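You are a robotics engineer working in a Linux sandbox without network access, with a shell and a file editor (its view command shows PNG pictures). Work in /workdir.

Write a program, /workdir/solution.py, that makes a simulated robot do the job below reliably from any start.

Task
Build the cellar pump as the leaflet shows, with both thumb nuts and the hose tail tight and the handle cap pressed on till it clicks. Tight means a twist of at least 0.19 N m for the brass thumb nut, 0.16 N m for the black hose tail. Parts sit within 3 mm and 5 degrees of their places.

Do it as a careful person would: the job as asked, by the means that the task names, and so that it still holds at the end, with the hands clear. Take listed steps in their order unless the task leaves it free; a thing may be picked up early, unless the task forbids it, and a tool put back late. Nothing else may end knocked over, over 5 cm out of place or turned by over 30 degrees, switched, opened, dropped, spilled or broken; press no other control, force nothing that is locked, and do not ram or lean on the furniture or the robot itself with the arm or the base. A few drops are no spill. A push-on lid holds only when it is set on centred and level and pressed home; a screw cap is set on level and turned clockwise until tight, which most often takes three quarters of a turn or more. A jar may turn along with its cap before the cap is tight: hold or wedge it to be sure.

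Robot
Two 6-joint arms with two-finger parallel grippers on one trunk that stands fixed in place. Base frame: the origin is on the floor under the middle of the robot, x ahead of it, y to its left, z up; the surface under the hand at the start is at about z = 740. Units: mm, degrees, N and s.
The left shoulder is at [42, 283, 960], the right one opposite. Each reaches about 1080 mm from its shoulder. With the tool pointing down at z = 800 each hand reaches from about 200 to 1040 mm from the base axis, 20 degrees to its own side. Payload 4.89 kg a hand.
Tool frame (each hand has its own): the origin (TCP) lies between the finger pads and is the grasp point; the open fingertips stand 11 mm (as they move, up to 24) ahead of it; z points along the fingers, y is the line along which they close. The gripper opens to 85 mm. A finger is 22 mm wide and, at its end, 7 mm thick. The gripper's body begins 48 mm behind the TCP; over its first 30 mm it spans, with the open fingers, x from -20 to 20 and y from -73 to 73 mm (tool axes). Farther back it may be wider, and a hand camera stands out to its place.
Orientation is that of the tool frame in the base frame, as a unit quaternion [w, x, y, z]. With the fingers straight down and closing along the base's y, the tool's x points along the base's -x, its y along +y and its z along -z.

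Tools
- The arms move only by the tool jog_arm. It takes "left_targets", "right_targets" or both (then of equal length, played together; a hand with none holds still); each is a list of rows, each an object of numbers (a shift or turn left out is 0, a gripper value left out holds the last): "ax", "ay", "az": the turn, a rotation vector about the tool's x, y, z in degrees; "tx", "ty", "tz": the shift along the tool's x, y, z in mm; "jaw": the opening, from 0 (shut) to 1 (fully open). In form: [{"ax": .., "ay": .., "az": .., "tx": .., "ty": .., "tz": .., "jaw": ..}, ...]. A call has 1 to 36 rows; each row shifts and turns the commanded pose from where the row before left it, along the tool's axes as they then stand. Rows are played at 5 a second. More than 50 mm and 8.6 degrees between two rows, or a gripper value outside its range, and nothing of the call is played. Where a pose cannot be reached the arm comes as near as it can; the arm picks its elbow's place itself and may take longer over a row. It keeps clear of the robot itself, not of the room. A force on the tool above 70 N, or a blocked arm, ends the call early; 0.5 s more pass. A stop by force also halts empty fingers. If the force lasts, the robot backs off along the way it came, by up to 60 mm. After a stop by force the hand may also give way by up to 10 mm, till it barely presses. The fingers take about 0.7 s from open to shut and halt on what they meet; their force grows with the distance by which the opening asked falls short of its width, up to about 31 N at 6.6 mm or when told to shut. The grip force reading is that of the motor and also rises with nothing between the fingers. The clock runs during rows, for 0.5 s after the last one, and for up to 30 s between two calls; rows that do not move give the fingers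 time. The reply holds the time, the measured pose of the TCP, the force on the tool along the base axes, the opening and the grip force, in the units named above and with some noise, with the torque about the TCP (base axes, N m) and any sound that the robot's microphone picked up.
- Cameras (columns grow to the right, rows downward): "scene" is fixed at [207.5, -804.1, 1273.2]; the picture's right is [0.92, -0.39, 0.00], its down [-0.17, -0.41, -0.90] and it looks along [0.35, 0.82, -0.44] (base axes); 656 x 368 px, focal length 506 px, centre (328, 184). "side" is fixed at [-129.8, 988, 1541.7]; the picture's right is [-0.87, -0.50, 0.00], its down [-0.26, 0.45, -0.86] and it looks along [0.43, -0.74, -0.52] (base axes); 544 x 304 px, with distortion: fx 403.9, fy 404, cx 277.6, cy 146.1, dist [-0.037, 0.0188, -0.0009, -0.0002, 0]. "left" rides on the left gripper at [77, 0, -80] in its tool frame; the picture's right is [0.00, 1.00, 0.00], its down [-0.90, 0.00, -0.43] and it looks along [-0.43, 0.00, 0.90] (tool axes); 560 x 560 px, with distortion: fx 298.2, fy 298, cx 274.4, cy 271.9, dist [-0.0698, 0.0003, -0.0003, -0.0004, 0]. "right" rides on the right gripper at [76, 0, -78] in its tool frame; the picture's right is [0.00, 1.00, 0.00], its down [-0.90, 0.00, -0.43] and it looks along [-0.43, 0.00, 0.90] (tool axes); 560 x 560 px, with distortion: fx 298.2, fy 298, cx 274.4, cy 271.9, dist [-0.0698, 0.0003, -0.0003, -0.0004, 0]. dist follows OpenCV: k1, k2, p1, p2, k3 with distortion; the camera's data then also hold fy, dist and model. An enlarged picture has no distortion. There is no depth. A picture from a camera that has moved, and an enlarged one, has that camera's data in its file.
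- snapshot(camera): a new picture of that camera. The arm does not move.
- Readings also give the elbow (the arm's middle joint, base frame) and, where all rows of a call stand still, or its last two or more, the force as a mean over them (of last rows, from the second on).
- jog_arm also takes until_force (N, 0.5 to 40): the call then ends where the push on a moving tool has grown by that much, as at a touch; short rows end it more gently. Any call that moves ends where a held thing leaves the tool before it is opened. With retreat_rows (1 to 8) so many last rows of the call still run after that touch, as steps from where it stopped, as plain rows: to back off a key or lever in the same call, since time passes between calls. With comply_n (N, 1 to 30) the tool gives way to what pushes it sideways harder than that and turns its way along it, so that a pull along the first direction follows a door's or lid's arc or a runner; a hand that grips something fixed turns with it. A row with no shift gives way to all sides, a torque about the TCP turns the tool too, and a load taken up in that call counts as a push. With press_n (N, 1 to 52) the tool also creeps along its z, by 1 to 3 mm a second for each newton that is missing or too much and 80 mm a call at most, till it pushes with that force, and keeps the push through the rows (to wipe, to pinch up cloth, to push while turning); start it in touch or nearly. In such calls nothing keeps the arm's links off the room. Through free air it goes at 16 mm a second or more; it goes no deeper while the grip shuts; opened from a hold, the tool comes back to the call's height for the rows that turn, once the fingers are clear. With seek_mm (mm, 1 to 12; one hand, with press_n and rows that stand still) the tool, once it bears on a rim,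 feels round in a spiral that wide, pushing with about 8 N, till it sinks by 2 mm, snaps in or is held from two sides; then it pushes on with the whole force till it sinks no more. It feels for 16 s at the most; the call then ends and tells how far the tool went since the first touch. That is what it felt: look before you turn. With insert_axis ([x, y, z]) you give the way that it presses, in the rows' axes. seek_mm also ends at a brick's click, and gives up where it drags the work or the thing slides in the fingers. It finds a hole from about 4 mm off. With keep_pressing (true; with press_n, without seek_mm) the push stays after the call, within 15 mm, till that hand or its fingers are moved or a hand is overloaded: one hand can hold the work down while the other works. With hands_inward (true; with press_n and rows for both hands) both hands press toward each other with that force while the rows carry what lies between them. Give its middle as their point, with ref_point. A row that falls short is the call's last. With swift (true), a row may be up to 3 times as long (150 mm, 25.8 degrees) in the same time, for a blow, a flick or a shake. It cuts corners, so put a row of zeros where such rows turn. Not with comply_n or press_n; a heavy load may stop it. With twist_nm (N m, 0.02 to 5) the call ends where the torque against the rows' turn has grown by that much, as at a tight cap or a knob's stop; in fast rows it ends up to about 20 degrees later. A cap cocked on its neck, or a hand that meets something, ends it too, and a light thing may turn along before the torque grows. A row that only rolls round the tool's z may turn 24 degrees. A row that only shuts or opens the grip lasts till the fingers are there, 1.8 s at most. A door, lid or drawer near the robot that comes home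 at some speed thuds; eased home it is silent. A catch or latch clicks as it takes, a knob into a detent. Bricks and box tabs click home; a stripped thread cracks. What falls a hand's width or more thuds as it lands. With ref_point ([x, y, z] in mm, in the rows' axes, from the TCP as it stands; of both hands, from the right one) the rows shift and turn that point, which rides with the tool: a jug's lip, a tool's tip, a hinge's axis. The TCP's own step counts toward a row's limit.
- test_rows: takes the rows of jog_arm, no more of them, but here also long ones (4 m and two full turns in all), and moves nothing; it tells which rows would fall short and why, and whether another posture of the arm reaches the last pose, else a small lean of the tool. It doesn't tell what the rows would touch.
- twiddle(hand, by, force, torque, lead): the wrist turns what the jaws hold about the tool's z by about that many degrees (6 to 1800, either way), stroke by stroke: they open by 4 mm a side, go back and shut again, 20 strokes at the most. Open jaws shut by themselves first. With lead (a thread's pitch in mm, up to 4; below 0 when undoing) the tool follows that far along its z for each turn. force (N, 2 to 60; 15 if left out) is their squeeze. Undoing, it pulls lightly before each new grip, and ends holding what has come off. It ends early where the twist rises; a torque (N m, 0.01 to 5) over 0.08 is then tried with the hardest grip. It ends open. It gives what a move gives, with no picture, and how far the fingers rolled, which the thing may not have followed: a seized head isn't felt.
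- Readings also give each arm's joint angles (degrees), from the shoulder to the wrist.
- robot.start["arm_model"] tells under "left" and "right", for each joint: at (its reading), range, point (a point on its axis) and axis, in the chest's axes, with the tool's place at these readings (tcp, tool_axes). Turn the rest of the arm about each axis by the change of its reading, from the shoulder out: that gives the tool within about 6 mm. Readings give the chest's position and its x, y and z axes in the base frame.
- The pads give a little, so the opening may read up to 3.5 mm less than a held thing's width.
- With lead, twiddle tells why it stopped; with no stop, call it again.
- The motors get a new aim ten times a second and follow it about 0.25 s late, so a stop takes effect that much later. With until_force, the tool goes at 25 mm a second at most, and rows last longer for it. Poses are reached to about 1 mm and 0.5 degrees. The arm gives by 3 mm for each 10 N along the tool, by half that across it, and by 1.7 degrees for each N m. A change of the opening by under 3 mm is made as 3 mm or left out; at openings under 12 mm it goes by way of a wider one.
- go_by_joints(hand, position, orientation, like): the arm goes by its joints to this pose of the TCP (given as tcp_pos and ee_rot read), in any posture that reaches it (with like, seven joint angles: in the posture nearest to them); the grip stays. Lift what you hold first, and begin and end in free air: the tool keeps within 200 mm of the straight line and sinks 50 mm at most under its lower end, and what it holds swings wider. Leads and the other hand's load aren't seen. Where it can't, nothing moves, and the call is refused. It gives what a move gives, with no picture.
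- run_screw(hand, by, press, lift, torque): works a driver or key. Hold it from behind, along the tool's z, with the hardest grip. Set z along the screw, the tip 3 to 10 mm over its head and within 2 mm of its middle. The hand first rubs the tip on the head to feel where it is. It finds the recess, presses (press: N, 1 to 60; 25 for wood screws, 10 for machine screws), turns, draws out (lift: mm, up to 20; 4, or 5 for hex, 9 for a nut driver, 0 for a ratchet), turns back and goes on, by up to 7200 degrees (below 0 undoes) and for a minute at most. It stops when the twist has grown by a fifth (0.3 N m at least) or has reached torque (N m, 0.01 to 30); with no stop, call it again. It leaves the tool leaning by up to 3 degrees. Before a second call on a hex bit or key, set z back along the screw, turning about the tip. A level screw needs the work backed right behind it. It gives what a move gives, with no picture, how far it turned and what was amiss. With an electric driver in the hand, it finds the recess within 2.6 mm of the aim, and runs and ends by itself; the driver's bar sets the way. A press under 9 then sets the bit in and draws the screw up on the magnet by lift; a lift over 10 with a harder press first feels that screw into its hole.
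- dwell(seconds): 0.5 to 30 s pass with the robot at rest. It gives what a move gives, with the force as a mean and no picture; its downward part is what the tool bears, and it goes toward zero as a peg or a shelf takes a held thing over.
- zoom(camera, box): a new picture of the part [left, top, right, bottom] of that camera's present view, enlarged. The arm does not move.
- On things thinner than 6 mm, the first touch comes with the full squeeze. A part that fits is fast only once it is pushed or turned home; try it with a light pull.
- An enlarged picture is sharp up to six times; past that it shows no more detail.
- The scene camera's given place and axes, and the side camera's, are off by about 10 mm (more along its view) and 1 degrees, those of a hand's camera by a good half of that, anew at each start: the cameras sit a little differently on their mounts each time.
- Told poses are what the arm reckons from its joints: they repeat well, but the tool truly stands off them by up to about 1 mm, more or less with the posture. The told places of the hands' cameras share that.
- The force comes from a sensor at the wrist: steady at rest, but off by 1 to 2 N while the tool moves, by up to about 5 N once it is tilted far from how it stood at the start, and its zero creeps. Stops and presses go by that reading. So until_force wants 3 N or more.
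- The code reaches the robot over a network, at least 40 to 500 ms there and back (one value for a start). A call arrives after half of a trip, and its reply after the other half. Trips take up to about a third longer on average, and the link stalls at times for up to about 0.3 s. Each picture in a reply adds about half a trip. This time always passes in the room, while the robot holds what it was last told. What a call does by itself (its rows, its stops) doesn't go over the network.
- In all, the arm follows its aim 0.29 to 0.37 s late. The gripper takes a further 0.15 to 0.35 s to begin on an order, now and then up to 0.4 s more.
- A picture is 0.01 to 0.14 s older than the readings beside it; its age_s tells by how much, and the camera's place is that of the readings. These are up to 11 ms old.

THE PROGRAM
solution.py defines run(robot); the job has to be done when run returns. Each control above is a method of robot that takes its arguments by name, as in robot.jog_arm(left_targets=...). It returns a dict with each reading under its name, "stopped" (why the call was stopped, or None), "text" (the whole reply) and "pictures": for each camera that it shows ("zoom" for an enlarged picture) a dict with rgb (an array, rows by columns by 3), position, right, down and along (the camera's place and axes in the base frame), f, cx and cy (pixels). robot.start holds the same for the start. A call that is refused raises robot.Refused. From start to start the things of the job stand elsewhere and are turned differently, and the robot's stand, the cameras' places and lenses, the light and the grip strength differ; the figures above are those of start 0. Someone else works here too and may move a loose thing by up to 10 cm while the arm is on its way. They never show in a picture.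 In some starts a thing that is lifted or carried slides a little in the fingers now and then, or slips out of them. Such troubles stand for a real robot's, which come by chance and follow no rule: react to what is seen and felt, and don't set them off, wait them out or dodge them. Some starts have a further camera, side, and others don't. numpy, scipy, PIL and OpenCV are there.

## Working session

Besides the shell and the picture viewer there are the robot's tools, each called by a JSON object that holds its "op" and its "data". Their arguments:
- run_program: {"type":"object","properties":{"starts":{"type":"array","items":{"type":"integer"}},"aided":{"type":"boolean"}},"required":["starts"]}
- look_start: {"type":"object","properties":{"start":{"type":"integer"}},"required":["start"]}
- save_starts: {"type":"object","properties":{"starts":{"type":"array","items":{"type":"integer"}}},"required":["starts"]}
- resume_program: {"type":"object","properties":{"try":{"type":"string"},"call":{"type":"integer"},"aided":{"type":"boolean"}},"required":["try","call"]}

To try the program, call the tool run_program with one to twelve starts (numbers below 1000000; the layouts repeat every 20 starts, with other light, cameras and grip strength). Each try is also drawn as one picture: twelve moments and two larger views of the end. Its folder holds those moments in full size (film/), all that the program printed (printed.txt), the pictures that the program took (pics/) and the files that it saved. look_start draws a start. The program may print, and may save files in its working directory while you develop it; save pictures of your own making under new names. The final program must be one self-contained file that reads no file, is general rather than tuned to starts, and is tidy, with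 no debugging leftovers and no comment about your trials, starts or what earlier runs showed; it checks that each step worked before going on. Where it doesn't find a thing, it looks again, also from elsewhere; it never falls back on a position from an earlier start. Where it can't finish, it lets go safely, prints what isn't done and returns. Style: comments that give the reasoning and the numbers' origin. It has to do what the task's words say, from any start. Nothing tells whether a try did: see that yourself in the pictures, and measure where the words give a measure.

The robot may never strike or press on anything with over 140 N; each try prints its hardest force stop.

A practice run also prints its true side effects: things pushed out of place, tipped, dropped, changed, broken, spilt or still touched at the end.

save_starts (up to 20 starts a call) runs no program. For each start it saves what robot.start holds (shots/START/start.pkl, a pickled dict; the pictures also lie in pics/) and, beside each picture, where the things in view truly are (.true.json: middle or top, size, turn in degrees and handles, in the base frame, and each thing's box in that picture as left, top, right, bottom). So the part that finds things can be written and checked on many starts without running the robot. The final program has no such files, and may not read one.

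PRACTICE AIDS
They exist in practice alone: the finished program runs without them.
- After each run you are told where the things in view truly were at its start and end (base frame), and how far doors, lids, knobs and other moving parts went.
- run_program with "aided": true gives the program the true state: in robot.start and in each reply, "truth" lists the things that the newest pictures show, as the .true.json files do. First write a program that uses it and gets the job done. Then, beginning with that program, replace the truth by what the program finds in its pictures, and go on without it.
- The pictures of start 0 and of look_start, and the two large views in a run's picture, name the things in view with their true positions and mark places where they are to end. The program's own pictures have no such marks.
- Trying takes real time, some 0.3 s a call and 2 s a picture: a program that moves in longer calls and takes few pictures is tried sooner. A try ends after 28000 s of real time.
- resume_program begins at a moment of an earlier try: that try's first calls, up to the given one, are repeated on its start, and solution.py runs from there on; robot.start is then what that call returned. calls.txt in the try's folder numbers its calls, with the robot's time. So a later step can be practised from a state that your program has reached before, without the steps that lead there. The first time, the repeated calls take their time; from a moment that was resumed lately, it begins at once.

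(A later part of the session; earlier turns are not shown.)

```bash
cd /workdir; cat dev/lg.sh; for r in 038_start60 039_start60 038_start61 039_start61; do echo "== $r"; grep -n "sealing\|grip \|closed\|lowered\|off \|CHECK\|DROP" runs/$r/log.txt | awk '/sealing/{f=1} f' | head -30 | cut -c1-220; done
```

```text
#!/bin/bash
# lg.sh RUN [from [to]] [m] : the log without the many fits of the searches
awk -v a=${2:-0} -v b=${3:-99999} -v m=${4:-0} '{n=substr($1,2)+0} n<a||n>b{next} /   foot \[/{next} /    measure/{k++; buf=buf $0 "\n"; last=$0; next} /  find /{k=0;buf=""} {if(k>0){ if(k<=4||m) printf "%s",buf; else print last " (+" k-1 ")"}; k=0; buf=""; print}' $(ls -d /workdir/runs/$1* | awk "{print length, \$0}" | sort -n | head -1 | cut -d" " -f2)/log.txt | sed 's/np.float64//g; s/  */ /g' | cut -c1-220
== 038_start60
66:#44 80s     measure sealing ring [-149.71  133.13    8.21] [-0.11 -0.07] -4.14 [0.67 0.78]
67:#44 80s     measure sealing ring [-149.71  133.02    8.14] [-1.33 -1.02] 0.01 [0.69 0.8 ]
68:#44 80s     measure sealing ring [-148.73  135.78   16.73] [109.44 142.75] -179.54 [0.32 0.46]
69:#44 80s     measure sealing ring [-148.87  135.4    17.71] [-82.3 158.8] -179.99 [0.34 0.46]
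70:#44 80s   find sealing ring 0.78 (array([-149.71,  133.14,   12.21]), 0)
99:#44 80s   grip left [471.27 186.86 776.71  -0.02   0.04  -0.02] merit 14.91
107:#50 127s   closed 58.0 40.3 [ 1.2  0.  -0.1] [471.2 187.6 775.4]
111:#52 131s   off [ -0.01   0.23 -39.72] 0.4 grasp [-0.18  0.08 24.54] [-0.  0. -1.]
112:#55 139s   lowered True [ 0.06 -0.47 -0.58] [0.7 0.  0.3] [-0.04  0.07  0.02]
119:#57 142s   grip left [624.17 288.64 774.11   0.01  -0.05  23.67] merit 14.33
131:#62 156s   closed 72.0 40.8 [0.4 0.3 0.3] [624.6 288.6 773.6]
135:#64 162s   off [ -0.5    0.65 -63.06] 0.3 grasp [ 1.16  0.1  22.21] [-0.01 -0.   -1.  ]
136:#69 175s   lowered True [ 0.07  0.25 -0.84] [-0.1  1.  -0.1] [-0.21 -0.01 -0.01]
143:#71 178s   grip right [ 495.1  -145.14  822.81    0.      0.     -0.02] merit 16.71
151:#77 192s   closed 6.0 38.4 [-0.2  0.2  1.2] [ 495.2 -144.6  823.1]
156:#81 199s   off [  1.36   0.26 -34.43] 0.18 grasp [-0.17 -0.03 71.06] [ 0.   -0.01 -1.  ]
157:#86 210s   lowered True [ 0.34 -0.08 -0.37] [-0.2 -0.1  1.2] [-0.02  0.01  0.01]
165:#89 213s   grip right [ 580.17 -155.52  800.41   -0.     -0.     -0.02] merit 16.77
173:#95 228s   closed 20.0 40.6 [ 0.2 -0.5  0.8] [ 579.9 -154.5  801. ]
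177:#97 232s   off [  0.71   0.42 -60.3 ] 0.44 grasp [-0.36 -0.05 49.14] [ 0. -0. -1.]
178:#100 242s   lowered True [-0.15 -0.23 -0.5 ] [-0.4 -0.1  1.2] [ 0.02 -0.04 -0.01]
185:#102 244s   grip left [693.4  154.52 786.6   -0.07   0.11  -0.02] merit 4.81
186:#105 251s     measure sealing ring [-150.34  132.88    8.09] [-0.11 -0.07] 0.03 [0.89]
187:#105 251s     measure sealing ring [-150.34  132.97    7.88] [ 0.09 -0.1 ] 0.01 [0.89]
188:#105 251s     measure sealing ring [-150.34  132.76    8.45] [-0.07 -0.  ] -0.58 [0.84]
189:#105 251s     measure sealing ring [-150.33  132.96    7.9 ] [ 0.07 -0.1 ] 0.01 [0.89]
190:#105 251s     measure sealing ring [-150.35  133.03   15.85] [-103.73  146.96] -179.8 [0.3]
191:#105 251s     measure sealing ring [-150.36  132.87   17.94] [-174.51    9.03] -179.87 [0.27]
192:#105 251s   find sealing ring 0.89 (array([-150.34,  132.96,   11.9 ]), 0)
193:#107 257s     measure sealing ring [-150.31  132.9     8.43] [ 0.01 -0.13] -0.01 [0.9]
== 039_start60
64:#44 80s     measure sealing ring [-149.71  132.84    8.53] [-0.1  -0.06] 6.47 [0.7  0.78]
65:#44 80s     measure sealing ring [-149.68  132.72    8.49] [-1.47 -0.88] -0.07 [0.7  0.78]
66:#44 80s     measure sealing ring [-148.16  135.79   16.02] [ 91.12 155.08] -178.89 [0.32 0.51]
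67:#44 80s     measure sealing ring [-148.34  135.84   15.27] [ 73.4  162.42] -179.97 [0.34 0.5 ]
68:#44 80s   find sealing ring 0.78 (array([-149.72,  132.84,   12.53]), 0)
99:#44 80s   grip left [471.11 186.74 776.9   -0.02   0.04  -0.01] merit 14.89 (0,) [58, 74]
108:#50 127s   closed 58.0 40.6 [0.7 0.8 0.8] [471.3 187.3 776.5]
112:#52 131s   off [ -0.05   0.49 -39.91] 0.15 grasp [ 0.35 -0.24 25.48] [ 0.  0. -1.]
113:#55 139s   lowered True [ 0.42  0.05 -0.99] [-0.6  0.1  0.6] [-0.02 -0.06  0.02]
120:#57 141s   grip left [623.91 288.51 774.33   0.02  -0.06  23.69] merit 14.33 (0,) [72, 85]
133:#62 156s   closed 72.0 40.5 [-0.3  0.   2.1] [624.2 289.3 774.7]
137:#64 161s   off [  0.81  -0.16 -62.42] 0.43 grasp [ 0.11  0.06 22.89] [-0.  0. -1.]
138:#66 170s   lowered True [-0.02 -0.14 -0.98] [0.  0.7 1.2] [-0.12  0.    0.  ]
145:#68 173s   grip right [ 495.14 -145.13  823.01    0.      0.     -0.01] merit 16.72 (0,) [6, 22]
154:#74 186s   closed 6.0 38.4 [-0.8  0.1  1.2] [ 494.9 -144.6  823.5]
159:#78 194s   off [  0.91   0.33 -34.93] 0.25 grasp [-0.64  0.14 71.64] [-0.   -0.01 -1.  ]
160:#80 201s   lowered True [ 0.11  0.17 -0.66] [-0.1  0.   1.4] [-0.04  0.    0.01]
168:#83 203s   grip right [ 580.11 -155.21  800.95   -0.03   -0.     -0.01] merit 16.76 (0,) [19.8, 36]
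177:#89 219s   closed 20.0 40.6 [-0.4  0.1  1. ] [ 580.1 -153.9  800.4]
181:#91 223s   off [  0.06   0.43 -59.44] 0.49 grasp [ 0.08 -0.47 48.04] [-0.    0.01 -1.  ]
182:#93 232s   lowered True [ 0.2  -0.06 -0.46] [-0.1  0.1  0.8] [-0.02 -0.05  0.01]
189:#95 235s   grip left [693.05 154.59 787.12  -0.06   0.1   -0.01] merit 4.96 (0,) [29.0, 17]
190:#98 242s     measure sealing ring [-149.99  132.95    8.15] [-0.14 -0.05] -0.93 [0.86]
191:#98 242s     measure sealing ring [-149.98  133.12    7.71] [ 0.08 -0.06] -0.01 [0.9]
192:#98 242s     measure sealing ring [-149.99  132.88    8.36] [-0.08 -0.  ] -2.17 [0.81]
193:#98 242s     measure sealing ring [-149.98  133.11    7.73] [ 0.06 -0.06] -0.0 [0.9]
194:#98 242s     measure sealing ring [-150.    133.18   15.67] [-130.56  123.78] -179.79 [0.31]
195:#98 242s     measure sealing ring [-150.    133.32   15.34] [-159.79   82.25] -179.95 [0.31]
196:#98 242s   find sealing ring 0.9 (array([-149.99,  133.11,   11.73]), 0)
197:#100 248s     measure sealing ring [-150.29  133.3     8.05] [ 0.06 -0.15] 0.1 [0.89]
== 038_start61
59:#44 74s     measure sealing ring [-150.52  132.05    8.68] [-0.11 -0.08] -0.02 [0.59 0.69]
60:#44 74s     measure sealing ring [-150.44  131.8     8.8 ] [-2.38 -1.47] 0.05 [0.62 0.73]
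61:#44 74s     measure sealing ring [-149.59  135.1    16.83] [133.18 116.96] -171.28 [0.29 0.46]
62:#44 74s     measure sealing ring [-149.95  134.95   16.47] [-26.03 171.8 ] -179.67 [0.32 0.44]
63:#44 74s   find sealing ring 0.73 (array([-150.54,  131.97,   12.79]), 3)
88:#44 74s   grip left [455.56 123.06 777.1    0.04   0.04   0.05] merit 14.95
105:#55 122s     measure sealing ring [-150.43  131.94    8.9 ] [-2.52 -1.21] -6.01 [0.61 0.71]
106:#55 122s     measure sealing ring [-150.4   131.91    9.01] [-2.48 -1.13] 0.04 [0.61 0.71]
116:#55 122s   grip left [481.22  76.76 778.36   0.07  -0.06   0.05] merit 14.55
126:#61 143s   closed 57.2 20.6 [0.2 1.7 3.4] [482.7  76.3 778.3]
130:#63 148s   off [ -0.16  -0.07 -39.72] 0.19 grasp [ 0.26  0.02 27.08] [-0.   -0.01 -1.  ]
131:#65 154s   lowered True [-0.05 -0.12 -0.58] [-0.3  0.5  0.7] [-0.05 -0.03 -0.01]
138:#67 156s   grip left [620.1  244.08 774.53   0.03   0.04 -20.22] merit 14.4
150:#72 170s   closed 72.0 21.0 [0.  0.  0.3] [620.3 243.9 774.7]
154:#74 175s   off [  0.42  -0.01 -61.32] 0.24 grasp [-1.15  0.21 22.66] [ 0.01 -0.   -1.  ]
155:#76 184s   lowered True [ 0.57  0.   -0.87] [-0.9  0.5  1.1] [-0.08 -0.04  0.05]
162:#78 186s   grip right [ 494.8  -245.1   823.21    0.      0.      0.05] merit 16.71
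170:#85 200s   closed 6.0 19.3 [-0.2 -0.5  0.5] [ 494.3 -245.2  821.6]
175:#89 208s   off [ -0.18   0.31 -35.77] 0.26 grasp [ 0.26  0.06 70.14] [-0.01 -0.   -1.  ]
176:#94 217s   lowered True [ 0.02 -0.03  0.07] [ 0.7 -0.5  1.1] [0.12 0.02 0.01]
184:#97 219s   grip right [ 582.67 -297.17  801.03    0.03   -0.03    0.05] merit 16.89
192:#103 233s   closed 19.6 20.2 [-0.2 -1.   0.6] [ 583.1 -297.3  799.7]
196:#105 237s   off [ -0.85  -0.36 -61.36] 0.07 grasp [-0.21 -0.25 48.52] [-0. -0. -1.]
197:#109 248s   lowered True [ 0.01  0.22 -0.14] [-0.3 -1.2  1.1] [ 0.16 -0.05  0.03]
204:#111 250s   grip left [692.42  56.19 787.55  -1.48   2.38  60.05] merit 4.39
205:#114 257s     measure sealing ring [-149.61  133.01    8.81] [-2.31 -1.44] 0.15 [0.65]
206:#114 257s     measure sealing ring [-149.94  133.3     7.88] [ 0.19 -0.17] 0.01 [0.85]
207:#114 257s     measure sealing ring [-149.79  133.2     8.46] [-0.02 -0.06] 0.36 [0.79]
208:#114 257s     measure sealing ring [-149.96  133.31    7.82] [ 0.24 -0.1 ] -0.01 [0.85]
209:#114 257s     measure sealing ring [-150.04  133.31   15.82] [-136.75  116.66] -179.95 [0.3]
== 039_start61
61:#44 74s     measure sealing ring [-150.6   131.9     8.71] [-0.11 -0.04] -1.64 [0.62 0.72]
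62:#44 74s     measure sealing ring [-150.5   131.64    8.77] [-2.33 -0.86] 0.08 [0.64 0.75]
63:#44 74s     measure sealing ring [-149.41  134.99   16.9 ] [167.63  65.27] 179.86 [0.3 0.5]
64:#44 74s     measure sealing ring [-149.6   135.23   16.21] [ -2.86 176.3 ] -179.92 [0.31 0.49]
65:#44 74s   find sealing ring 0.72 (array([-150.6 ,  131.91,   12.71]), 0)
94:#44 74s   grip left [455.54 123.21 777.07   0.04   0.05   0.01] merit 14.88 (0,) [58, 74]
103:#50 114s   closed 57.2 20.9 [-0.2  0.1  0. ] [456.4 122.5 774.1]
107:#52 119s   off [ -0.07  -0.06 -39.37] 0.39 grasp [ 0.02  0.13 22.82] [ 0.  0. -1.]
108:#54 125s   lowered True [ 0.28 -0.14 -0.83] [-0.4  0.3  0.7] [-0.01 -0.04  0.  ]
115:#56 127s   grip left [620.18 244.12 774.51   0.01   0.03 -20.26] merit 14.4 (0,) [72, 85]
128:#61 141s   closed 72.0 20.3 [-0.7  0.4  0. ] [620.2 243.8 773.7]
132:#63 147s   off [ -0.04  -0.19 -60.67] 0.71 grasp [-1.17  0.15 21.71] [ 0.01  0.01 -1.  ]
133:#68 159s   lowered True [ 0.25 -0.29 -1.23] [ 0.1  0.2 -0.7] [-0.12 -0.03  0.  ]
140:#70 161s   grip right [ 494.74 -245.02  823.21    0.      0.      0.01] merit 16.72 (0,) [6, 22]
149:#77 175s   closed 6.0 19.6 [-0.2 -0.5  0.9] [ 494.8 -245.1  821.1]
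154:#81 183s   off [ -0.25  -0.22 -35.82] 0.25 grasp [ 0.22  0.1  69.86] [ 0. -0. -1.]
155:#83 189s   lowered True [-0.16 -0.09 -0.38] [ 0.4 -0.9  1.4] [0.13 0.05 0.02]
163:#86 191s   grip right [ 582.69 -297.26  801.05    0.05   -0.03    0.01] merit 16.89 (0,) [19.8, 36]
172:#92 205s   closed 19.6 20.5 [-0.4 -0.9  0.8] [ 582.6 -297.7  800.1]
176:#94 209s   off [ -0.33   0.08 -60.54] 0.08 grasp [-0.57 -0.14 49.02] [ 0.  0. -1.]
177:#96 217s   lowered True [ 0.28 -0.05 -0.46] [ 0.3 -0.4  1.4] [0.07 0.02 0.01]
184:#98 220s   grip left [691.65  55.62 787.5   -0.04   0.11   0.01] merit 5.33 (0,) [29.0, 17]
185:#101 226s     measure sealing ring [-150.12  133.18    8.18] [-0.18 -0.03] -0.41 [0.82]
186:#101 226s     measure sealing ring [-150.13  133.42    7.57] [-0.03  0.06] 0.02 [0.87]
187:#101 226s     measure sealing ring [-150.12  133.14    8.32] [-0.1  0. ] -1.7 [0.78]
188:#101 226s     measure sealing ring [-150.13  133.41    7.58] [-0.04  0.06] 0.02 [0.87]
189:#101 226s     measure sealing ring [-150.13  133.5    15.5 ] [  68.44 -166.41] -179.92 [0.3]
190:#101 226s     measure sealing ring [-150.12  133.36   17.59] [-174.44   11.92] -179.94 [0.28]
191:#101 226s   find sealing ring 0.87 (array([-150.13,  133.42,   11.57]), 0)
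192:#103 232s     measure sealing ring [-149.72  133.53    7.65] [-0.07  0.02] -0.14 [0.87]
```

```bash
cd /workdir; for r in runs/038_start6{0,1,2,3,4,5,6} runs/039_start*; do echo "== $r"; awk '/lowered/{n++} n>=4' $r/log.txt | grep "grip \|closed\|lowered\| off \|CHECK\|DROP\|With the\|hand over" | sed 's/np.float64//g; s/  */ /g' | cut -c1-170 | head -24; done
```

```text
== runs/038_start60
#100 242s lowered True [-0.15 -0.23 -0.5 ] [-0.4 -0.1 1.2] [ 0.02 -0.04 -0.01]
#102 244s grip left [693.4 154.52 786.6 -0.07 0.11 -0.02] merit 4.81
#109 262s closed 28.8 0.1 [-0.2 1.3 0.5] [693.1 155. 788. ]
#111 266s off [ -0.12 -0.3 -45.69] 0.83 grasp [-0.09 0.2 27.28] [-0.01 0. -1. ]
#116 277s lowered True [ 0.86 -0.03 -0.6 ] [0.7 0.2 0.7] [-0.03 0.08 0. ]
#118 279s CHECK True gap 22.8
#118 279s grip right [560.01 4.49 826.71 -0.11 -0.87 -30.02] merit 2.92
#129 300s closed 28.8 0.2 [-0.3 0.3 0.9] [560.5 5. 827.3]
#131 305s DROP row 4 of 7
#140 313s grip right [ 605.81 -169. 778.55 -0.01 0.06 -0.02] merit 6.88
#151 342s closed 28.8 0.0 [-0.2 0. 1.1] [ 605.9 -168.4 778.6]
#153 347s off [ -1.48 0.78 -44.96] 1.02 grasp [-0.25 -0.11 26.67] [ 0.01 0. -1. ]
#155 354s lowered True [-0.18 -0.35 -0.74] [-0.1 0. 2.2] [-0.09 -0.04 -0.01]
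#157 356s CHECK True gap 22.8
#157 356s grip right [559.28 4.67 826.55 -0.09 -0.9 -0.02] merit 3.41
#167 372s closed 28.8 0.0 [-0.3 -0.2 3.2] [559.6 5.2 827.5]
#169 377s DROP row 2 of 7
#178 386s grip across [] of 0
#181 396s grip across [] of 0
#183 402s grip across [] of 0
#185 408s grip across [] of 0
#187 414s grip across [] of 0
#189 418s PRINT With the sealing ring: no grip on the sealing ring was found.
#199 439s grip across [] of 0
== runs/038_start61
#109 248s lowered True [ 0.01 0.22 -0.14] [-0.3 -1.2 1.1] [ 0.16 -0.05 0.03]
#111 250s grip left [692.42 56.19 787.55 -1.48 2.38 60.05] merit 4.39
#121 270s closed 28.8 0.1 [ 0. 0. -0.3] [693.2 55.1 787.4]
#123 275s off [ -0.33 -0.08 -44.95] 0.91 grasp [ 0.12 -0.08 26.52] [ 0. -0. -1.]
#125 281s lowered True [ 0.39 -0.08 -0.45] [0.1 0.2 0.9] [ 0.05 -0.02 0.01]
#127 284s CHECK True gap 22.8
#127 284s grip right [559.44 -95.07 827.64 0.25 -0.61 0.15] merit 3.43
#138 303s closed 28.4 0.1 [ 0.7 -1. 3.3] [559.1 -95.1 826.7]
#140 307s DROP row 3 of 6
#149 315s grip right [ 524.08 -193.76 782.81 4.46 3.67 30.05] merit 9.22
#152 325s grip right [ 520.62 -194.95 782.03 8.09 -6.63 44.53] merit 6.88
#154 329s grip across [] of 0
#156 334s grip across [] of 0
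#158 340s grip across [] of 0
#160 346s PRINT With the sealing ring: no grip on the sealing ring was found.
#170 365s grip right [ 520.76 -195.56 782.31 8.72 -6.21 44.57] merit 6.92
#172 370s grip across [] of 0
#174 375s grip across [] of 0
#176 381s grip across [] of 0
#178 387s PRINT With the sealing ring: no grip on the sealing ring was found.
#188 408s grip right [ 520.78 -195.72 781.34 9.28 -6.91 45.16] merit 4.82
#190 413s grip across [] of 0
#192 417s grip across [] of 0
#194 423s grip across [] of 0
== runs/038_start62
#114 258s lowered True [ 0.06 0.41 -0.32] [-0.3 0.3 -0.2] [-0.03 -0.05 0.03]
#116 260s grip left [693.17 205.9 786.65 -0.1 0.1 -89.99] merit 4.61
#124 277s closed 29.2 0.1 [-0.2 -0.1 0.2] [693.4 205.5 787.3]
#126 282s off [ -1.31 -0.3 -45.39] 1.11 grasp [-0.25 0.06 26.25] [-0.02 0. -1. ]
#131 291s lowered True [ 1.23 -0.19 -0.5 ] [ 0.1 -0.3 0.8] [-0.03 -0.04 -0.01]
#133 293s CHECK True gap 22.7
#133 293s grip right [560.62 55.43 827.43 -0. -0.86 -59.88] merit 2.42
#141 308s closed 28.9 0.1 [ 0.1 -0.2 1.4] [560.9 55.3 826.8]
#143 312s DROP row 0 of 5
#152 320s grip left [559.39 56.44 828.33 -1.44 -9.85 0.01] merit 1.53
#159 333s CHECK False gap 22.7
#167 346s closed 28.9 0.0 [-0.1 -0.5 0.8] [559.9 56.2 828.7]
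#170 351s off [ -0.6 0.55 -45.72] 0.39 grasp [-0.05 -0.12 26.33] [ 0. 0. -1.]
#175 360s lowered True [-0.04 -0.63 -0.38] [-0.1 -0.3 0.7] [ 0. -0.07 0. ]
#177 362s CHECK True gap 22.7
#177 362s grip right [559.53 55. 827.35 0.02 -0.97 45.02] merit 2.17
#185 377s closed 29.7 0.0 [0. 0.7 2.2] [558.7 55.5 831.3]
== runs/038_start63
#85 198s lowered True [ 1.5 0.74 16. ] [ 1.4 -1.2 0.5] [0.13 0.09 0. ]
#91 204s grip right [ 804.84 -199.11 800.42 -0.01 0.06 -0.07] merit 16.89
#97 218s closed 19.5 28.4 [ 0.4 -0.2 1.3] [ 805.8 -199.5 801.3]
#99 223s off [ -0.97 0.14 -61.01] 0.46 grasp [ 0.31 0.3 49.33] [-0. -0.01 -1. ]
#101 231s lowered True [-0.17 -0.5 -0.29] [ 0.7 -0.8 1.6] [0.12 0.11 0.01]
#103 234s grip left [793.14 155.36 786.95 -1.55 2. 89.93] merit 4.69
#114 256s closed 28.5 0.1 [0. 0.7 2.7] [792.1 155.5 786.9]
#116 261s off [ -1.49 -0.11 -45.97] 0.28 grasp [-0.07 -0.34 26.71] [ 0. 0. -1.]
#118 268s lowered True [ 0.56 -0.6 -0.03] [-0.2 0.1 0.9] [-0.02 -0.08 -0.01]
#120 270s CHECK True gap 22.4
#120 270s grip right [659.49 4.2 827.86 -0.09 -0.9 -0.05] merit 3.43
#128 286s closed 28.5 0.1 [ 0.4 -0.3 0.8] [659.4 4.5 827.2]
#130 291s DROP row 4 of 7
#139 300s grip right [ 655.09 -136.37 777.65 0.03 -0.04 -0.07] merit 4.33
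#142 310s grip across [] of 0
#144 314s grip across [] of 0
#146 319s grip across [] of 0
#148 324s grip across [] of 0
#150 329s PRINT With the sealing ring: no grip on the sealing ring was found.
#157 339s grip right [ 655.13 -136.27 777.81 0.03 -0.04 -0.07] merit 4.66
#160 350s grip across [] of 0
#162 354s grip across [] of 0
#164 358s grip across [] of 0
#166 363s grip across [] of 0
== runs/038_start64
#97 223s lowered False [ 0.39 0.08 -0.33] [-1. 0. 6.1] [-0.06 0.08 0.01]
#102 227s grip right [ 673.25 -124.09 801.27 -0.01 -0.02 -0.13] merit 16.57
#108 242s closed 20.0 28.4 [ 0.3 -0.4 0.2] [ 673.2 -123. 801. ]
#110 246s off [ -0.49 0.35 -60.19] 0.27 grasp [-0.73 -0.23 48.65] [ 0.01 0. -1. ]
#115 258s lowered True [-0.62 0.2 -0.32] [0. 0.2 0.8] [-0.05 -0.03 0.01]
#117 260s grip left [792.41 155.1 789.15 -1.6 2.4 59.87] merit 7.82
#125 278s closed 29.1 0.0 [ 0.2 -0.1 0.7] [793.3 154.9 787.2]
#127 283s off [ -1.03 -0.08 -45.7 ] 0.49 grasp [-0.09 0.02 26.61] [ 0. 0. -1.]
#129 290s lowered False [ 0.71 0.07 -0.4 ] [0.7 0.1 5.7] [-0.05 -0.01 0.02]
#132 293s CHECK True gap 23.7
#132 293s grip left [659.62 4.72 827.25 -0.09 -0.86 -15.14] merit 3.42
#139 304s closed 29.6 0.0 [0.3 0.2 2.4] [660. 4.7 826.9]
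#141 309s DROP row 3 of 7
#150 318s grip left [656.03 128.39 778.78 1.09 3.19 -30.13] merit 4.24
#161 344s closed 28.5 0.2 [0.1 0.6 2.5] [655.2 129. 777.9]
#163 348s off [ -0.18 -0.07 -44.01] 0.17 grasp [-0.72 -0.12 26.98] [ 0.01 -0. -1. ]
#165 355s lowered True [ 0.32 -0.16 -0.99] [0.6 0. 0.4] [-0.03 0.02 0. ]
#167 358s CHECK True gap 23.2
#167 358s grip left [659.7 4.72 827.13 -0.2 -0.89 -15.17] merit 3.41
#174 369s closed 29.1 0.1 [0.6 0.3 0.3] [659.9 4.2 827.4]
#176 374s DROP row 1 of 6
#180 379s off [ -1.35 -1.08 -44.59] 2.46 grasp [ 0.09 0.44 28.03] [ 0.04 -0.02 -1. ]
#182 386s lowered True [ 0.28 -0.81 -1.18] [0.6 0.1 0.9] [-0.04 0.01 0.01]
#184 388s CHECK True gap 23.7
== runs/038_start65
#102 222s lowered True [-0.12 -0.48 -0.27] [ 0.3 -0.1 0.6] [-0.02 0.01 0.01]
#104 224s grip left [742.33 204.84 787.01 -0.02 0.08 -0.11] merit 6.29
#110 236s closed 29.2 0.0 [0.3 0.8 1.8] [743.1 205. 786.3]
#112 240s off [ -0.66 -0.24 -44.75] 0.24 grasp [-0.41 0.01 26.71] [ 0. 0. -1.]
#116 249s lowered True [ 0.52 -0.15 -0.65] [0.4 0.4 1. ] [-0.07 0.03 0. ]
#118 251s CHECK True gap 23.2
#118 251s grip left [608.68 55.08 826.62 0.07 -0.66 -0.11] merit 3.43
#128 265s closed 29.2 0.0 [-0.1 0.3 3. ] [608.8 54.7 826.4]
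#130 269s DROP row 3 of 6
#150 307s PRINT With the sealing ring: no grip on the sealing ring was found.
#168 348s PRINT With the sealing ring: no grip on the sealing ring was found.
#186 387s PRINT With the sealing ring: no grip on the sealing ring was found.
#209 437s PRINT With the sealing ring: no grip on the sealing ring was found.
== runs/038_start66
#96 236s lowered True [-0.15 0.47 0.16] [-0.2 -0.2 0.9] [ 0.02 -0.05 -0.01]
#98 238s grip left [842.44 105.97 787.3 -0.01 0.1 -0. ] merit 5.86
#109 261s closed 28.8 0.1 [0.6 0. 2.6] [842.6 106.1 786.9]
#111 266s off [ -0.52 -0.18 -44.89] 0.2 grasp [-0.07 0.48 26.79] [ 0. 0. -1.]
#115 276s lowered True [ 0.56 -0.05 -0.5 ] [-0.8 0.3 1.5] [-0.05 -0.13 0.01]
#117 278s CHECK True gap 22.8
#117 278s grip right [709.41 -44.63 827.21 0.06 -0.97 90. ] merit 1.67
#128 300s closed 28.8 0.1 [0.2 1.1 2.7] [709.1 -44.9 827. ]
#130 305s DROP row 2 of 7
#139 314s grip right [ 711.41 -166.91 777.59 0.07 -0.01 -30. ] merit 3.52
#142 325s grip across [] of 0
#144 330s grip across [] of 0
#146 335s grip across [] of 0
#148 341s grip across [] of 0
#150 347s PRINT With the sealing ring: no grip on the sealing ring was found.
#162 376s grip across [] of 0
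#164 381s grip across [] of 0
#166 386s grip across [] of 0
#168 392s PRINT With the sealing ring: no grip on the sealing ring was found.
#180 422s grip across [] of 0
#182 428s grip across [] of 0
#184 433s grip across [] of 0
#186 438s PRINT With the sealing ring: no grip on the sealing ring was found.
#198 467s grip across [] of 0
== runs/039_start60
#93 232s lowered True [ 0.2 -0.06 -0.46] [-0.1 0.1 0.8] [-0.02 -0.05 0.01]
#95 235s grip left [693.05 154.59 787.12 -0.06 0.1 -0.01] merit 4.96 (0,) [29.0, 17]
#102 253s closed 29.5 0.0 [0. 1.2 0.3] [693.1 154.9 786.7]
#104 257s off [ -0.26 -0.57 -44. ] 1.3 grasp [-0.04 0.04 25.83] [ 0.02 -0. -1. ]
#106 262s lowered True [-0.44 0.35 24.4 ] [0.4 1.1 1.9] [-0.11 0.07 0. ]
#107 266s lowered True [ 0.16 -0.15 5.3 ] [0.2 0.5 1.9] [-0.13 0.03 0.02]
#114 276s CHECK False gap 23.2
#114 276s PRINT With the sealing ring: the sealing ring is not on its seat.
#123 288s grip left [556.29 14.81 831.75 -31.13 -9.88 104.31] merit -3.71 (43,) [33.3, 21]
#130 307s CHECK False gap 20.8
#134 317s closed 33.5 0.0 [-0.5 1.7 0.3] [556.9 15. 832.3]
#138 334s grip left [502.76 156.62 777.95 0.03 -0.24 0.03] merit 0.99 (0,) [29.0, 17]
#144 349s closed 29.2 0.0 [0.1 0.6 0. ] [502.5 156.6 779.1]
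#146 353s off [ -1.28 1.36 -44.91] 0.6 grasp [ 0.03 -0.28 27.26] [-0.01 0.01 -1. ]
#151 364s lowered False [ 0.48 0.52 -1.29] [1.6 0.1 5.7] [-0.14 0.1 0.03]
#154 367s CHECK True gap 22.5
#154 367s grip right [562.51 -2.71 827.84 39.64 15.61 -67.1 ] merit -4.15 (43,) [33.3, 21]
#162 388s closed 33.5 0.1 [0.7 0.2 1.4] [563.9 -1.1 827.6]
#164 393s DROP row 4 of 7
#173 402s grip right [ 675.39 -309.19 782.27 10.87 -1.59 -22.66] merit 5.11 (0,) [29.0, 17]
#180 421s closed 29.2 0.1 [-0.6 0.2 0.9] [ 675.4 -308.8 782.3]
#182 426s off [ -0.67 0.96 -45.17] 1.65 grasp [ 0.15 -0.09 26.08] [ 0.02 0. -1. ]
#187 437s lowered True [-0.79 0.37 0.48] [ 0.2 -0.4 1.4] [-0.02 -0.01 0. ]
#189 440s CHECK True gap 23.2
== runs/039_start61
#96 217s lowered True [ 0.28 -0.05 -0.46] [ 0.3 -0.4 1.4] [0.07 0.02 0.01]
#98 220s grip left [691.65 55.62 787.5 -0.04 0.11 0.01] merit 5.33 (0,) [29.0, 17]
#109 241s closed 30.4 0.0 [0.2 0.3 0.4] [693. 55.2 786.8]
#111 245s off [ 0.07 0.35 -45.48] 1.02 grasp [-0.44 -0.5 25.85] [-0.01 0.01 -1. ]
#116 253s lowered True [ 0.45 -0.52 22.59] [-0.1 -0.1 1.1] [-0.01 0.02 -0.04]
#117 255s lowered True [ 0.15 -0.52 23.59] [-1.1 1.4 6.9] [ 0.02 0.06 -0.04]
#123 266s PRINT With the sealing ring: the sealing ring is not seen in the fingers.
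#133 281s grip left [557.95 -94.52 828.29 3.46 -6.99 30. ] merit 0.23 (0,) [29.0, 23]
#140 298s CHECK False gap 23.6
#148 312s closed 29.6 0.1 [0.2 0.1 2.1] [559.3 -94.7 828.9]
#151 317s off [ -2.03 0.01 -45.27] 2.47 grasp [-0.81 0.26 26.72] [ 0.04 -0. -1. ]
#155 327s lowered True [ 1.3 -0.61 -0.34] [ 0.8 -0.1 0.9] [ 0.02 -0.01 -0.02]
#157 329s CHECK True gap 21.6
#157 329s grip right [ 564.04 -103.07 828.29 37.1 21.05 -59.48] merit -4.02 (43,) [33.3, 21]
#168 353s closed 33.2 0.0 [ 1.2 -1.6 0.6] [ 563.4 -102.6 828.1]
#170 358s DROP row 3 of 7
#179 366s grip right [ 633.27 -198.73 778.57 0.02 0.04 0.01] merit 5.14 (0,) [29.0, 17]
#190 392s closed 30.0 0.1 [-0.3 -1.2 2.1] [ 633.1 -199.2 777.6]
#192 396s off [ -1.4 0.73 -46.22] 1.16 grasp [-0.58 -0.17 26.48] [-0.02 -0. -1. ]
#194 400s lowered True [ 0.83 -0.78 23.44] [-2.5 -4.9 7.2] [ 0.12 0.03 -0.02]
#195 402s lowered True [ 0.63 -1.38 23.44] [-0.6 -3.1 1.2] [ 0.07 -0.03 0. ]
#197 403s PRINT With the sealing ring: the sealing ring is not seen in the fingers.
#205 412s grip left [558.4 -92.34 825.07 2.64 -0.65 105.01] merit 0.01 (0,) [29.0, 23]
#212 429s CHECK False gap 22.4
== runs/039_start63
#86 198s lowered True [ 0.55 0. 14.66] [ 0.4 -1.2 1.8] [0.13 0.13 0. ]
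#92 204s grip right [ 804.95 -199.24 800.24 0.01 0.25 -0.1 ] merit 16.87 (0,) [19.8, 36]
#99 220s closed 19.5 27.6 [ 0.9 -0.6 0.2] [ 804.7 -198.7 799.9]
#101 224s off [ -0.69 0.4 -60.13] 0.23 grasp [-0.26 -0.28 48.58] [-0. -0. -1.]
#103 233s lowered True [ 0.08 -0.18 -0.57] [ 1.1 -0.2 1.9] [0.05 0.16 0.01]
#105 235s grip left [792.46 154.55 786.71 -0.09 0.12 89.9 ] merit 4.46 (0,) [29.0, 17]
#115 256s closed 29.1 0.0 [-0.1 -0.4 1.1] [792.3 155.4 786.9]
#117 261s off [ -1.57 0.17 -46.46] 1.31 grasp [ 0.04 -0.36 25.77] [ 0.02 0.01 -1. ]
#121 268s lowered True [ 0.27 -0.2 25.16] [-0.6 0.1 4. ] [ 0.03 -0.09 -0.01]
#122 271s lowered True [-0.13 0.2 6.16] [0. 0.1 2. ] [-0.01 -0.06 -0.01]
#126 276s CHECK True gap 21.6
#126 276s grip right [660.79 -4.76 828.18 42.47 4.73 -82.11] merit -4.35 (43,) [33.3, 21]
#137 300s closed 33.6 0.0 [1.4 0.1 0.5] [660. -4.1 827.7]
#139 305s DROP row 4 of 7
#148 314s grip right [ 718.42 -139.91 778.21 0.03 0.05 -0.1 ] merit 4.95 (0,) [29.0, 17]
#159 341s closed 30.1 0.1 [0.7 0.2 0.7] [ 718.5 -139.9 777.7]
#161 345s off [ -1.83 -1.3 -45.82] 1.26 grasp [-0.57 -0.15 25.9 ] [ 0.02 -0. -1. ]
#166 353s lowered True [-0.13 0.55 22.71] [ 0.5 -0.1 0.4] [0.02 0.07 0. ]
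#167 356s lowered True [-0.03 0.05 9.61] [0.2 0.6 1.5] [-0.07 0.08 -0.01]
#173 365s PRINT With the sealing ring: the sealing ring is not seen in the fingers.
#183 380s grip right [658.74 4.36 828.23 -7.46 -4.68 -75.1 ] merit -0.36 (0,) [29.0, 23]
#190 397s CHECK False gap 22.7
#198 411s closed 28.8 0.0 [ 0.7 -0.2 2.7] [658. 4.3 828.6]
#201 418s off [ -1.88 -0.93 -45.38] 0.37 grasp [-0.27 0.14 26.77] [ 0. 0. -1.]
== runs/039_start65
#99 214s lowered True [ 0. 0.05 -0.54] [-0.7 0.2 0.9] [-0.04 -0.11 -0.01]
#101 216s grip left [742.19 204.67 787.57 0.01 0.07 -0.16] merit 6.7 (0,) [29.0, 17]
#107 229s closed 29.6 0.2 [-0.2 0.4 -0.2] [742.4 204.9 785.5]
#109 233s off [ -0.72 0.73 -45.11] 0.01 grasp [-0.3 -0.06 25.77] [-0.01 -0. -1. ]
#111 237s lowered True [ 0.08 0.27 22.51] [0.1 0.7 0.1] [-0.09 0.01 -0.01]
#112 241s lowered True [ 0.48 -0.03 6.11] [-0.8 0.3 1.8] [-0.03 -0.06 -0.01]
#116 245s CHECK True gap 23.6
#116 245s grip left [617.12 56.15 827.46 -5.41 41.89 7.33] merit -3.06 (43,) [33.3, 21]
#123 262s closed 33.2 0.1 [-0.3 -2.3 1.2] [616.8 55.5 827.1]
#125 267s DROP row 4 of 7
#134 274s grip left [609.89 181.23 783.24 -4.87 -11.72 -15.15] merit 9.74 (0,) [29.0, 17]
#142 296s closed 30.0 0.1 [0. 1.4 0.5] [611.1 181.6 781.5]
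#144 300s off [ -1.08 -0.03 -45.56] 0.5 grasp [-0.31 -0.13 25.94] [-0.01 0. -1. ]
#146 304s lowered True [-0.18 0.26 21.46] [0.2 0.5 0.2] [-0.07 0.02 0. ]
#147 307s lowered True [ 0.32 -0.54 7.76] [0.5 0.8 0.2] [-0.11 0.05 -0.01]
#153 316s off [ 5.2 -0.08 -43.76] 11.33 grasp [ 5.31 -0.03 30.02] [-0.21 -0. -0.98]
#156 319s off [ 1.44 0.05 -44.67] 0.16 grasp [ 5.78 -0.07 29.82] [-0.21 -0. -0.98]
#158 326s lowered True [ 0.3 -0.37 -0.33] [0.7 1. 1.4] [-0.14 0.1 -0.01]
#161 329s CHECK True gap 24.0
#161 329s grip left [616.63 55.15 828. -0.07 41.96 -0.22] merit -2.95 (43,) [33.3, 21]
#169 350s closed 32.8 0.1 [-0.9 -2.3 0.3] [616.9 55.4 827.4]
#171 354s DROP row 4 of 7
#180 362s grip left [650.66 237.64 778.27 -0.04 0.01 -0.16] merit 6.24 (0,) [29.0, 17]
#191 387s closed 28.8 0.0 [ 0.2 -0.2 0.9] [650.9 237.9 777.8]
== runs/039_start66
#76 189s lowered False [-0.39 0.72 -0.44] [ 3.1 -0.7 4.3] [-0.01 -0.02 -0.02]
#81 194s grip right [ 644.86 -194.2 822.81 0. 0. -0.05] merit 16.71 (0,) [6, 22]
#88 211s closed 6.0 43.1 [ 0.6 0. -0.1] [ 645.8 -194.2 821. ]
#92 218s off [ 0.03 -0.96 -35.62] 0.6 grasp [ 0.58 0.36 69.21] [ 0. -0.01 -1. ]
#94 226s lowered True [-0.33 -0.07 0.02] [ 0.2 -0.2 0.9] [0.04 0.02 0.02]
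#97 228s grip right [ 842.36 -197.96 800.2 -0.09 0.02 -0.05] merit 16.72 (0,) [19.8, 36]
#103 244s closed 19.9 44.6 [ 0.7 0.3 -0.3] [ 842.8 -198.5 801.1]
#105 249s off [ -0.57 -0.97 -60.46] 0.41 grasp [-0.44 -0.38 49.44] [ 0. 0. -1.]
#109 260s lowered True [-0.41 0.24 0.36] [0.4 0.4 1.2] [-0.06 0.04 0. ]
#111 262s grip left [842.76 105.75 787.32 0. 0.07 -0.05] merit 5.8 (0,) [29.0, 17]
#122 286s closed 29.2 0.0 [0.2 1.1 1.3] [842.8 105.9 786.1]
#124 290s off [ -1.39 0.14 -46.04] 0.18 grasp [-0.13 0.56 25.82] [ 0. -0. -1.]
#129 299s lowered True [ 0.48 0.35 23.54] [-0.4 -0.5 0. ] [ 0.07 -0.07 0. ]
#130 303s lowered True [ 0.18 -0.35 6.44] [-0.5 -0.4 2. ] [ 0.08 -0.04 0.01]
#134 308s CHECK True gap 22.8
#134 308s grip left [711.13 -36.62 827.94 -41.6 10.28 74.68] merit -4.3 (43,) [33.3, 21]
#141 328s closed 33.6 0.1 [ 2.4 -0.4 -0.5] [711.6 -37.2 828.4]
#143 333s DROP row 2 of 7
#152 342s grip left [735.76 109.73 778.46 -0.01 0.02 -0.05] merit 6.13 (0,) [29.0, 17]
#160 367s closed 29.5 0.1 [-0.2 0.1 0.5] [736.5 109.6 777. ]
#162 371s off [ -0.62 -0.87 -46.51] 0.73 grasp [ 0.27 0.11 26.26] [ 0.01 -0. -1. ]
#167 380s lowered True [ 0.71 0.04 24.72] [ 0.2 -1.1 2.6] [0.01 0.01 0.01]
#168 383s lowered True [ 0.51 -0.16 7.82] [-0.2 -0.4 0.8] [ 0.08 -0.07 0.01]
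#172 388s CHECK True gap 23.2
== runs/039_start69
#92 220s lowered True [-0.07 0.18 -0.23] [-0.1 0.1 1. ] [ 0.02 -0.07 0.02]
#94 223s grip left [693.14 154.79 786.09 -0.04 0.08 89.77] merit 4.4 (0,) [29.0, 17]
#103 243s closed 29.7 0.1 [0. 0.3 1. ] [692.8 155.8 786.2]
#105 248s off [ -0.39 -0.31 -46.33] 0.83 grasp [-0.02 0.54 25.76] [-0.01 -0.01 -1. ]
#108 254s lowered True [ 0.22 0.22 23.22] [-0.4 1.1 2.9] [-0.06 -0.03 0.02]
#109 258s lowered True [ 0.72 -0.18 6.12] [-0.4 0.9 2.7] [-0.05 -0.03 -0.01]
#113 262s CHECK True gap 22.7
#113 262s grip left [563.88 13.44 827.39 -37.02 20.66 59.7 ] merit -4.0 (43,) [33.3, 21]
#123 285s closed 33.6 0.0 [ 1.3 1. -0.5] [563.6 12.2 827.3]
#125 290s DROP row 4 of 7
#134 298s grip left [632.51 108.29 779.48 21.67 37.19 -30.23] merit -5.19 (43,) [33.3, 27]
#145 327s closed 32.8 0.1 [ 0.8 -0.6 2.1] [632.5 108.6 778.8]
#148 340s grip left [492.09 249.98 777.22 0.14 -0.29 -0.2 ] merit 0.86 (0,) [29.0, 17]
#154 354s closed 28.3 0.0 [0.7 0.5 1. ] [492.9 249.6 779.3]
#156 358s off [ -0.18 -1.11 -45.31] 0.09 grasp [-0.34 -0.32 28.41] [ 0.01 -0. -1. ]
#158 365s lowered False [ 0.26 -0.58 -1.49] [0.8 0.3 3.6] [-0.01 -0.07 -0.01]
#161 368s CHECK True gap 22.4
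#161 368s grip right [567. 2.67 827.4 16.61 38.54 -22.48] merit -3.48 (43,) [33.3, 21]
#169 388s closed 33.6 0.1 [ 1.1 -1.4 -0.7] [566.7 1.6 827.3]
#171 392s DROP row 2 of 7
#180 400s grip right [632.87 -60.3 777.56 25.83 44.79 -30.34] merit -0.11 (43,) [33.3, 21]
#184 414s PRINT With the sealing ring: the fingers met something on their way to the sealing ring.
#191 421s grip right [632.98 -60.19 777.01 25.86 44.53 -30.26] merit -1.15 (43,) [33.3, 21]
#202 452s closed 33.3 0.0 [ 0.9 -1.5 -0.7] [631.8 -61.8 782.5]
== runs/039_start72
#99 256s lowered True [-0.14 0.22 -0.06] [0.5 0.2 0.8] [0.02 0. 0.02]
#101 259s grip left [842.99 105.25 786.62 -0.05 0.08 89.91] merit 4.6 (0,) [29.0, 17]
#111 283s closed 29.9 0.1 [ 0.1 -1.2 0.2] [843.4 105.8 786.4]
#113 288s PRINT With the sealing ring: the sealing ring is not seen in the fingers.
#133 330s CHECK False gap 85.1
#133 330s grip left [725.02 -25.53 843.77 -14.04 10.17 49.1 ] merit -0.25 (-12, 12) [30.2, 18]
#140 349s CHECK False gap 18.4
#144 359s closed 31.5 0.1 [-0.3 -1.3 -0.2] [724.2 -24.7 843.4]
#147 366s off [ -0.33 -0.62 -46.78] 1.41 grasp [ 3.21 -0.69 27.17] [-0.18 0. -0.98]
#150 376s lowered True [ 0.99 -0.31 -0.07] [ 0.5 -0.1 1.9] [-0.05 0.12 0.02]
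#152 378s CHECK True gap 22.3
#152 378s grip right [715.71 -51.9 828.64 34.1 25.23 -52.42] merit -3.99 (43,) [33.3, 21]
#160 400s closed 32.4 0.1 [ 0.5 -0.3 0.6] [716. -51.1 827.8]
#162 406s DROP row 4 of 7
#171 415s grip right [ 710.25 -188.77 778.42 0.04 0.04 -0.09] merit 2.16 (0,) [29.0, 17]
#179 441s closed 29.2 0.1 [-1.1 -0.2 4.3] [ 710.7 -189.3 778.7]
#181 445s off [ -0.85 -0.56 -46.04] 0.42 grasp [-0.15 -0.58 27.81] [-0.01 -0. -1. ]
#183 453s lowered True [ 0.79 -0.31 -0.56] [-0.1 -0.3 1.6] [ 0.02 -0.05 -0.01]
#185 456s CHECK True gap 22.3
#185 456s grip right [713.34 -52.73 828.71 39.62 15.68 -67.14] merit -4.13 (43,) [33.3, 21]
#192 475s closed 32.9 0.0 [ 0. -0.7 1.9] [713.1 -51.9 827. ]
#194 481s DROP row 2 of 7
#206 505s grip right [ 783.26 -120.05 779.05 27.36 33.16 -39.52] merit -0.25 (43,) [33.3, 21]
#214 525s closed 33.1 0.0 [ 0.4 -0.3 0.1] [ 783. -119.3 778.6]
== runs/039_start73
#111 264s lowered True [ 0.44 -0.54 -0.67] [0.5 0.5 1.4] [-0.07 0.09 0.04]
#113 266s grip left [793.32 154.37 786.3 -0.06 0.1 89.98] merit 3.83 (0,) [29.0, 17]
#119 280s closed 29.7 0.0 [0.2 0.6 1.7] [793.1 155.4 786.9]
#121 285s off [ -0.58 0.05 -45.8 ] 0.53 grasp [-0.08 0.39 25.77] [-0.02 -0.01 -1. ]
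#123 290s lowered True [ 0.27 -0.6 22. ] [0.2 0.4 0.7] [-0.06 0.05 0.02]
#124 293s lowered True [ 0.97 -0.7 6.7 ] [-0.3 0.7 2. ] [-0.13 0.03 0. ]
#126 295s PRINT With the sealing ring: the sealing ring is not seen in the fingers.
#134 304s grip right [656.45 4.29 829.78 -1.24 11.57 7.48] merit 0.98 (0,) [29.0, 23]
#141 321s CHECK False gap 23.2
#146 332s closed 29.1 0.1 [ 0.5 0.6 -0.5] [656.4 4.6 829.8]
#149 336s off [ -0.3 -0.39 -46.01] 0.72 grasp [-0.56 0.12 26.2 ] [ 0.02 0. -1. ]
#151 343s lowered True [ 0.03 0.4 -0.7 ] [ 0.3 -0.3 0.6] [-0.01 0.02 0.01]
#153 346s CHECK True gap 23.2
#153 346s grip right [663.16 -2.13 827.9 37.26 20.53 -59.66] merit -3.78 (43,) [33.3, 21]
#160 363s closed 32.8 0.0 [-2.1 0. 1.9] [662.8 -1.8 827.4]
#162 368s DROP row 2 of 7
#182 413s PRINT With the sealing ring: no grip on the sealing ring was found.
#205 478s PRINT With the sealing ring: no grip on the sealing ring was found.
#217 498s grip right [663.85 -89.11 826.67 44.96 29.52 -89.03] merit -3.65 (-12, 12) [30.2, 18]
#222 525s grip right [667.1 -81.29 821.36 48.66 17.6 -63.4 ] merit -6.49 (-12, 12) [30.2, 24]
#228 549s PRINT With the sealing ring: no grip on the sealing ring was found.
#251 613s PRINT With the sealing ring: no grip on the sealing ring was found.
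```

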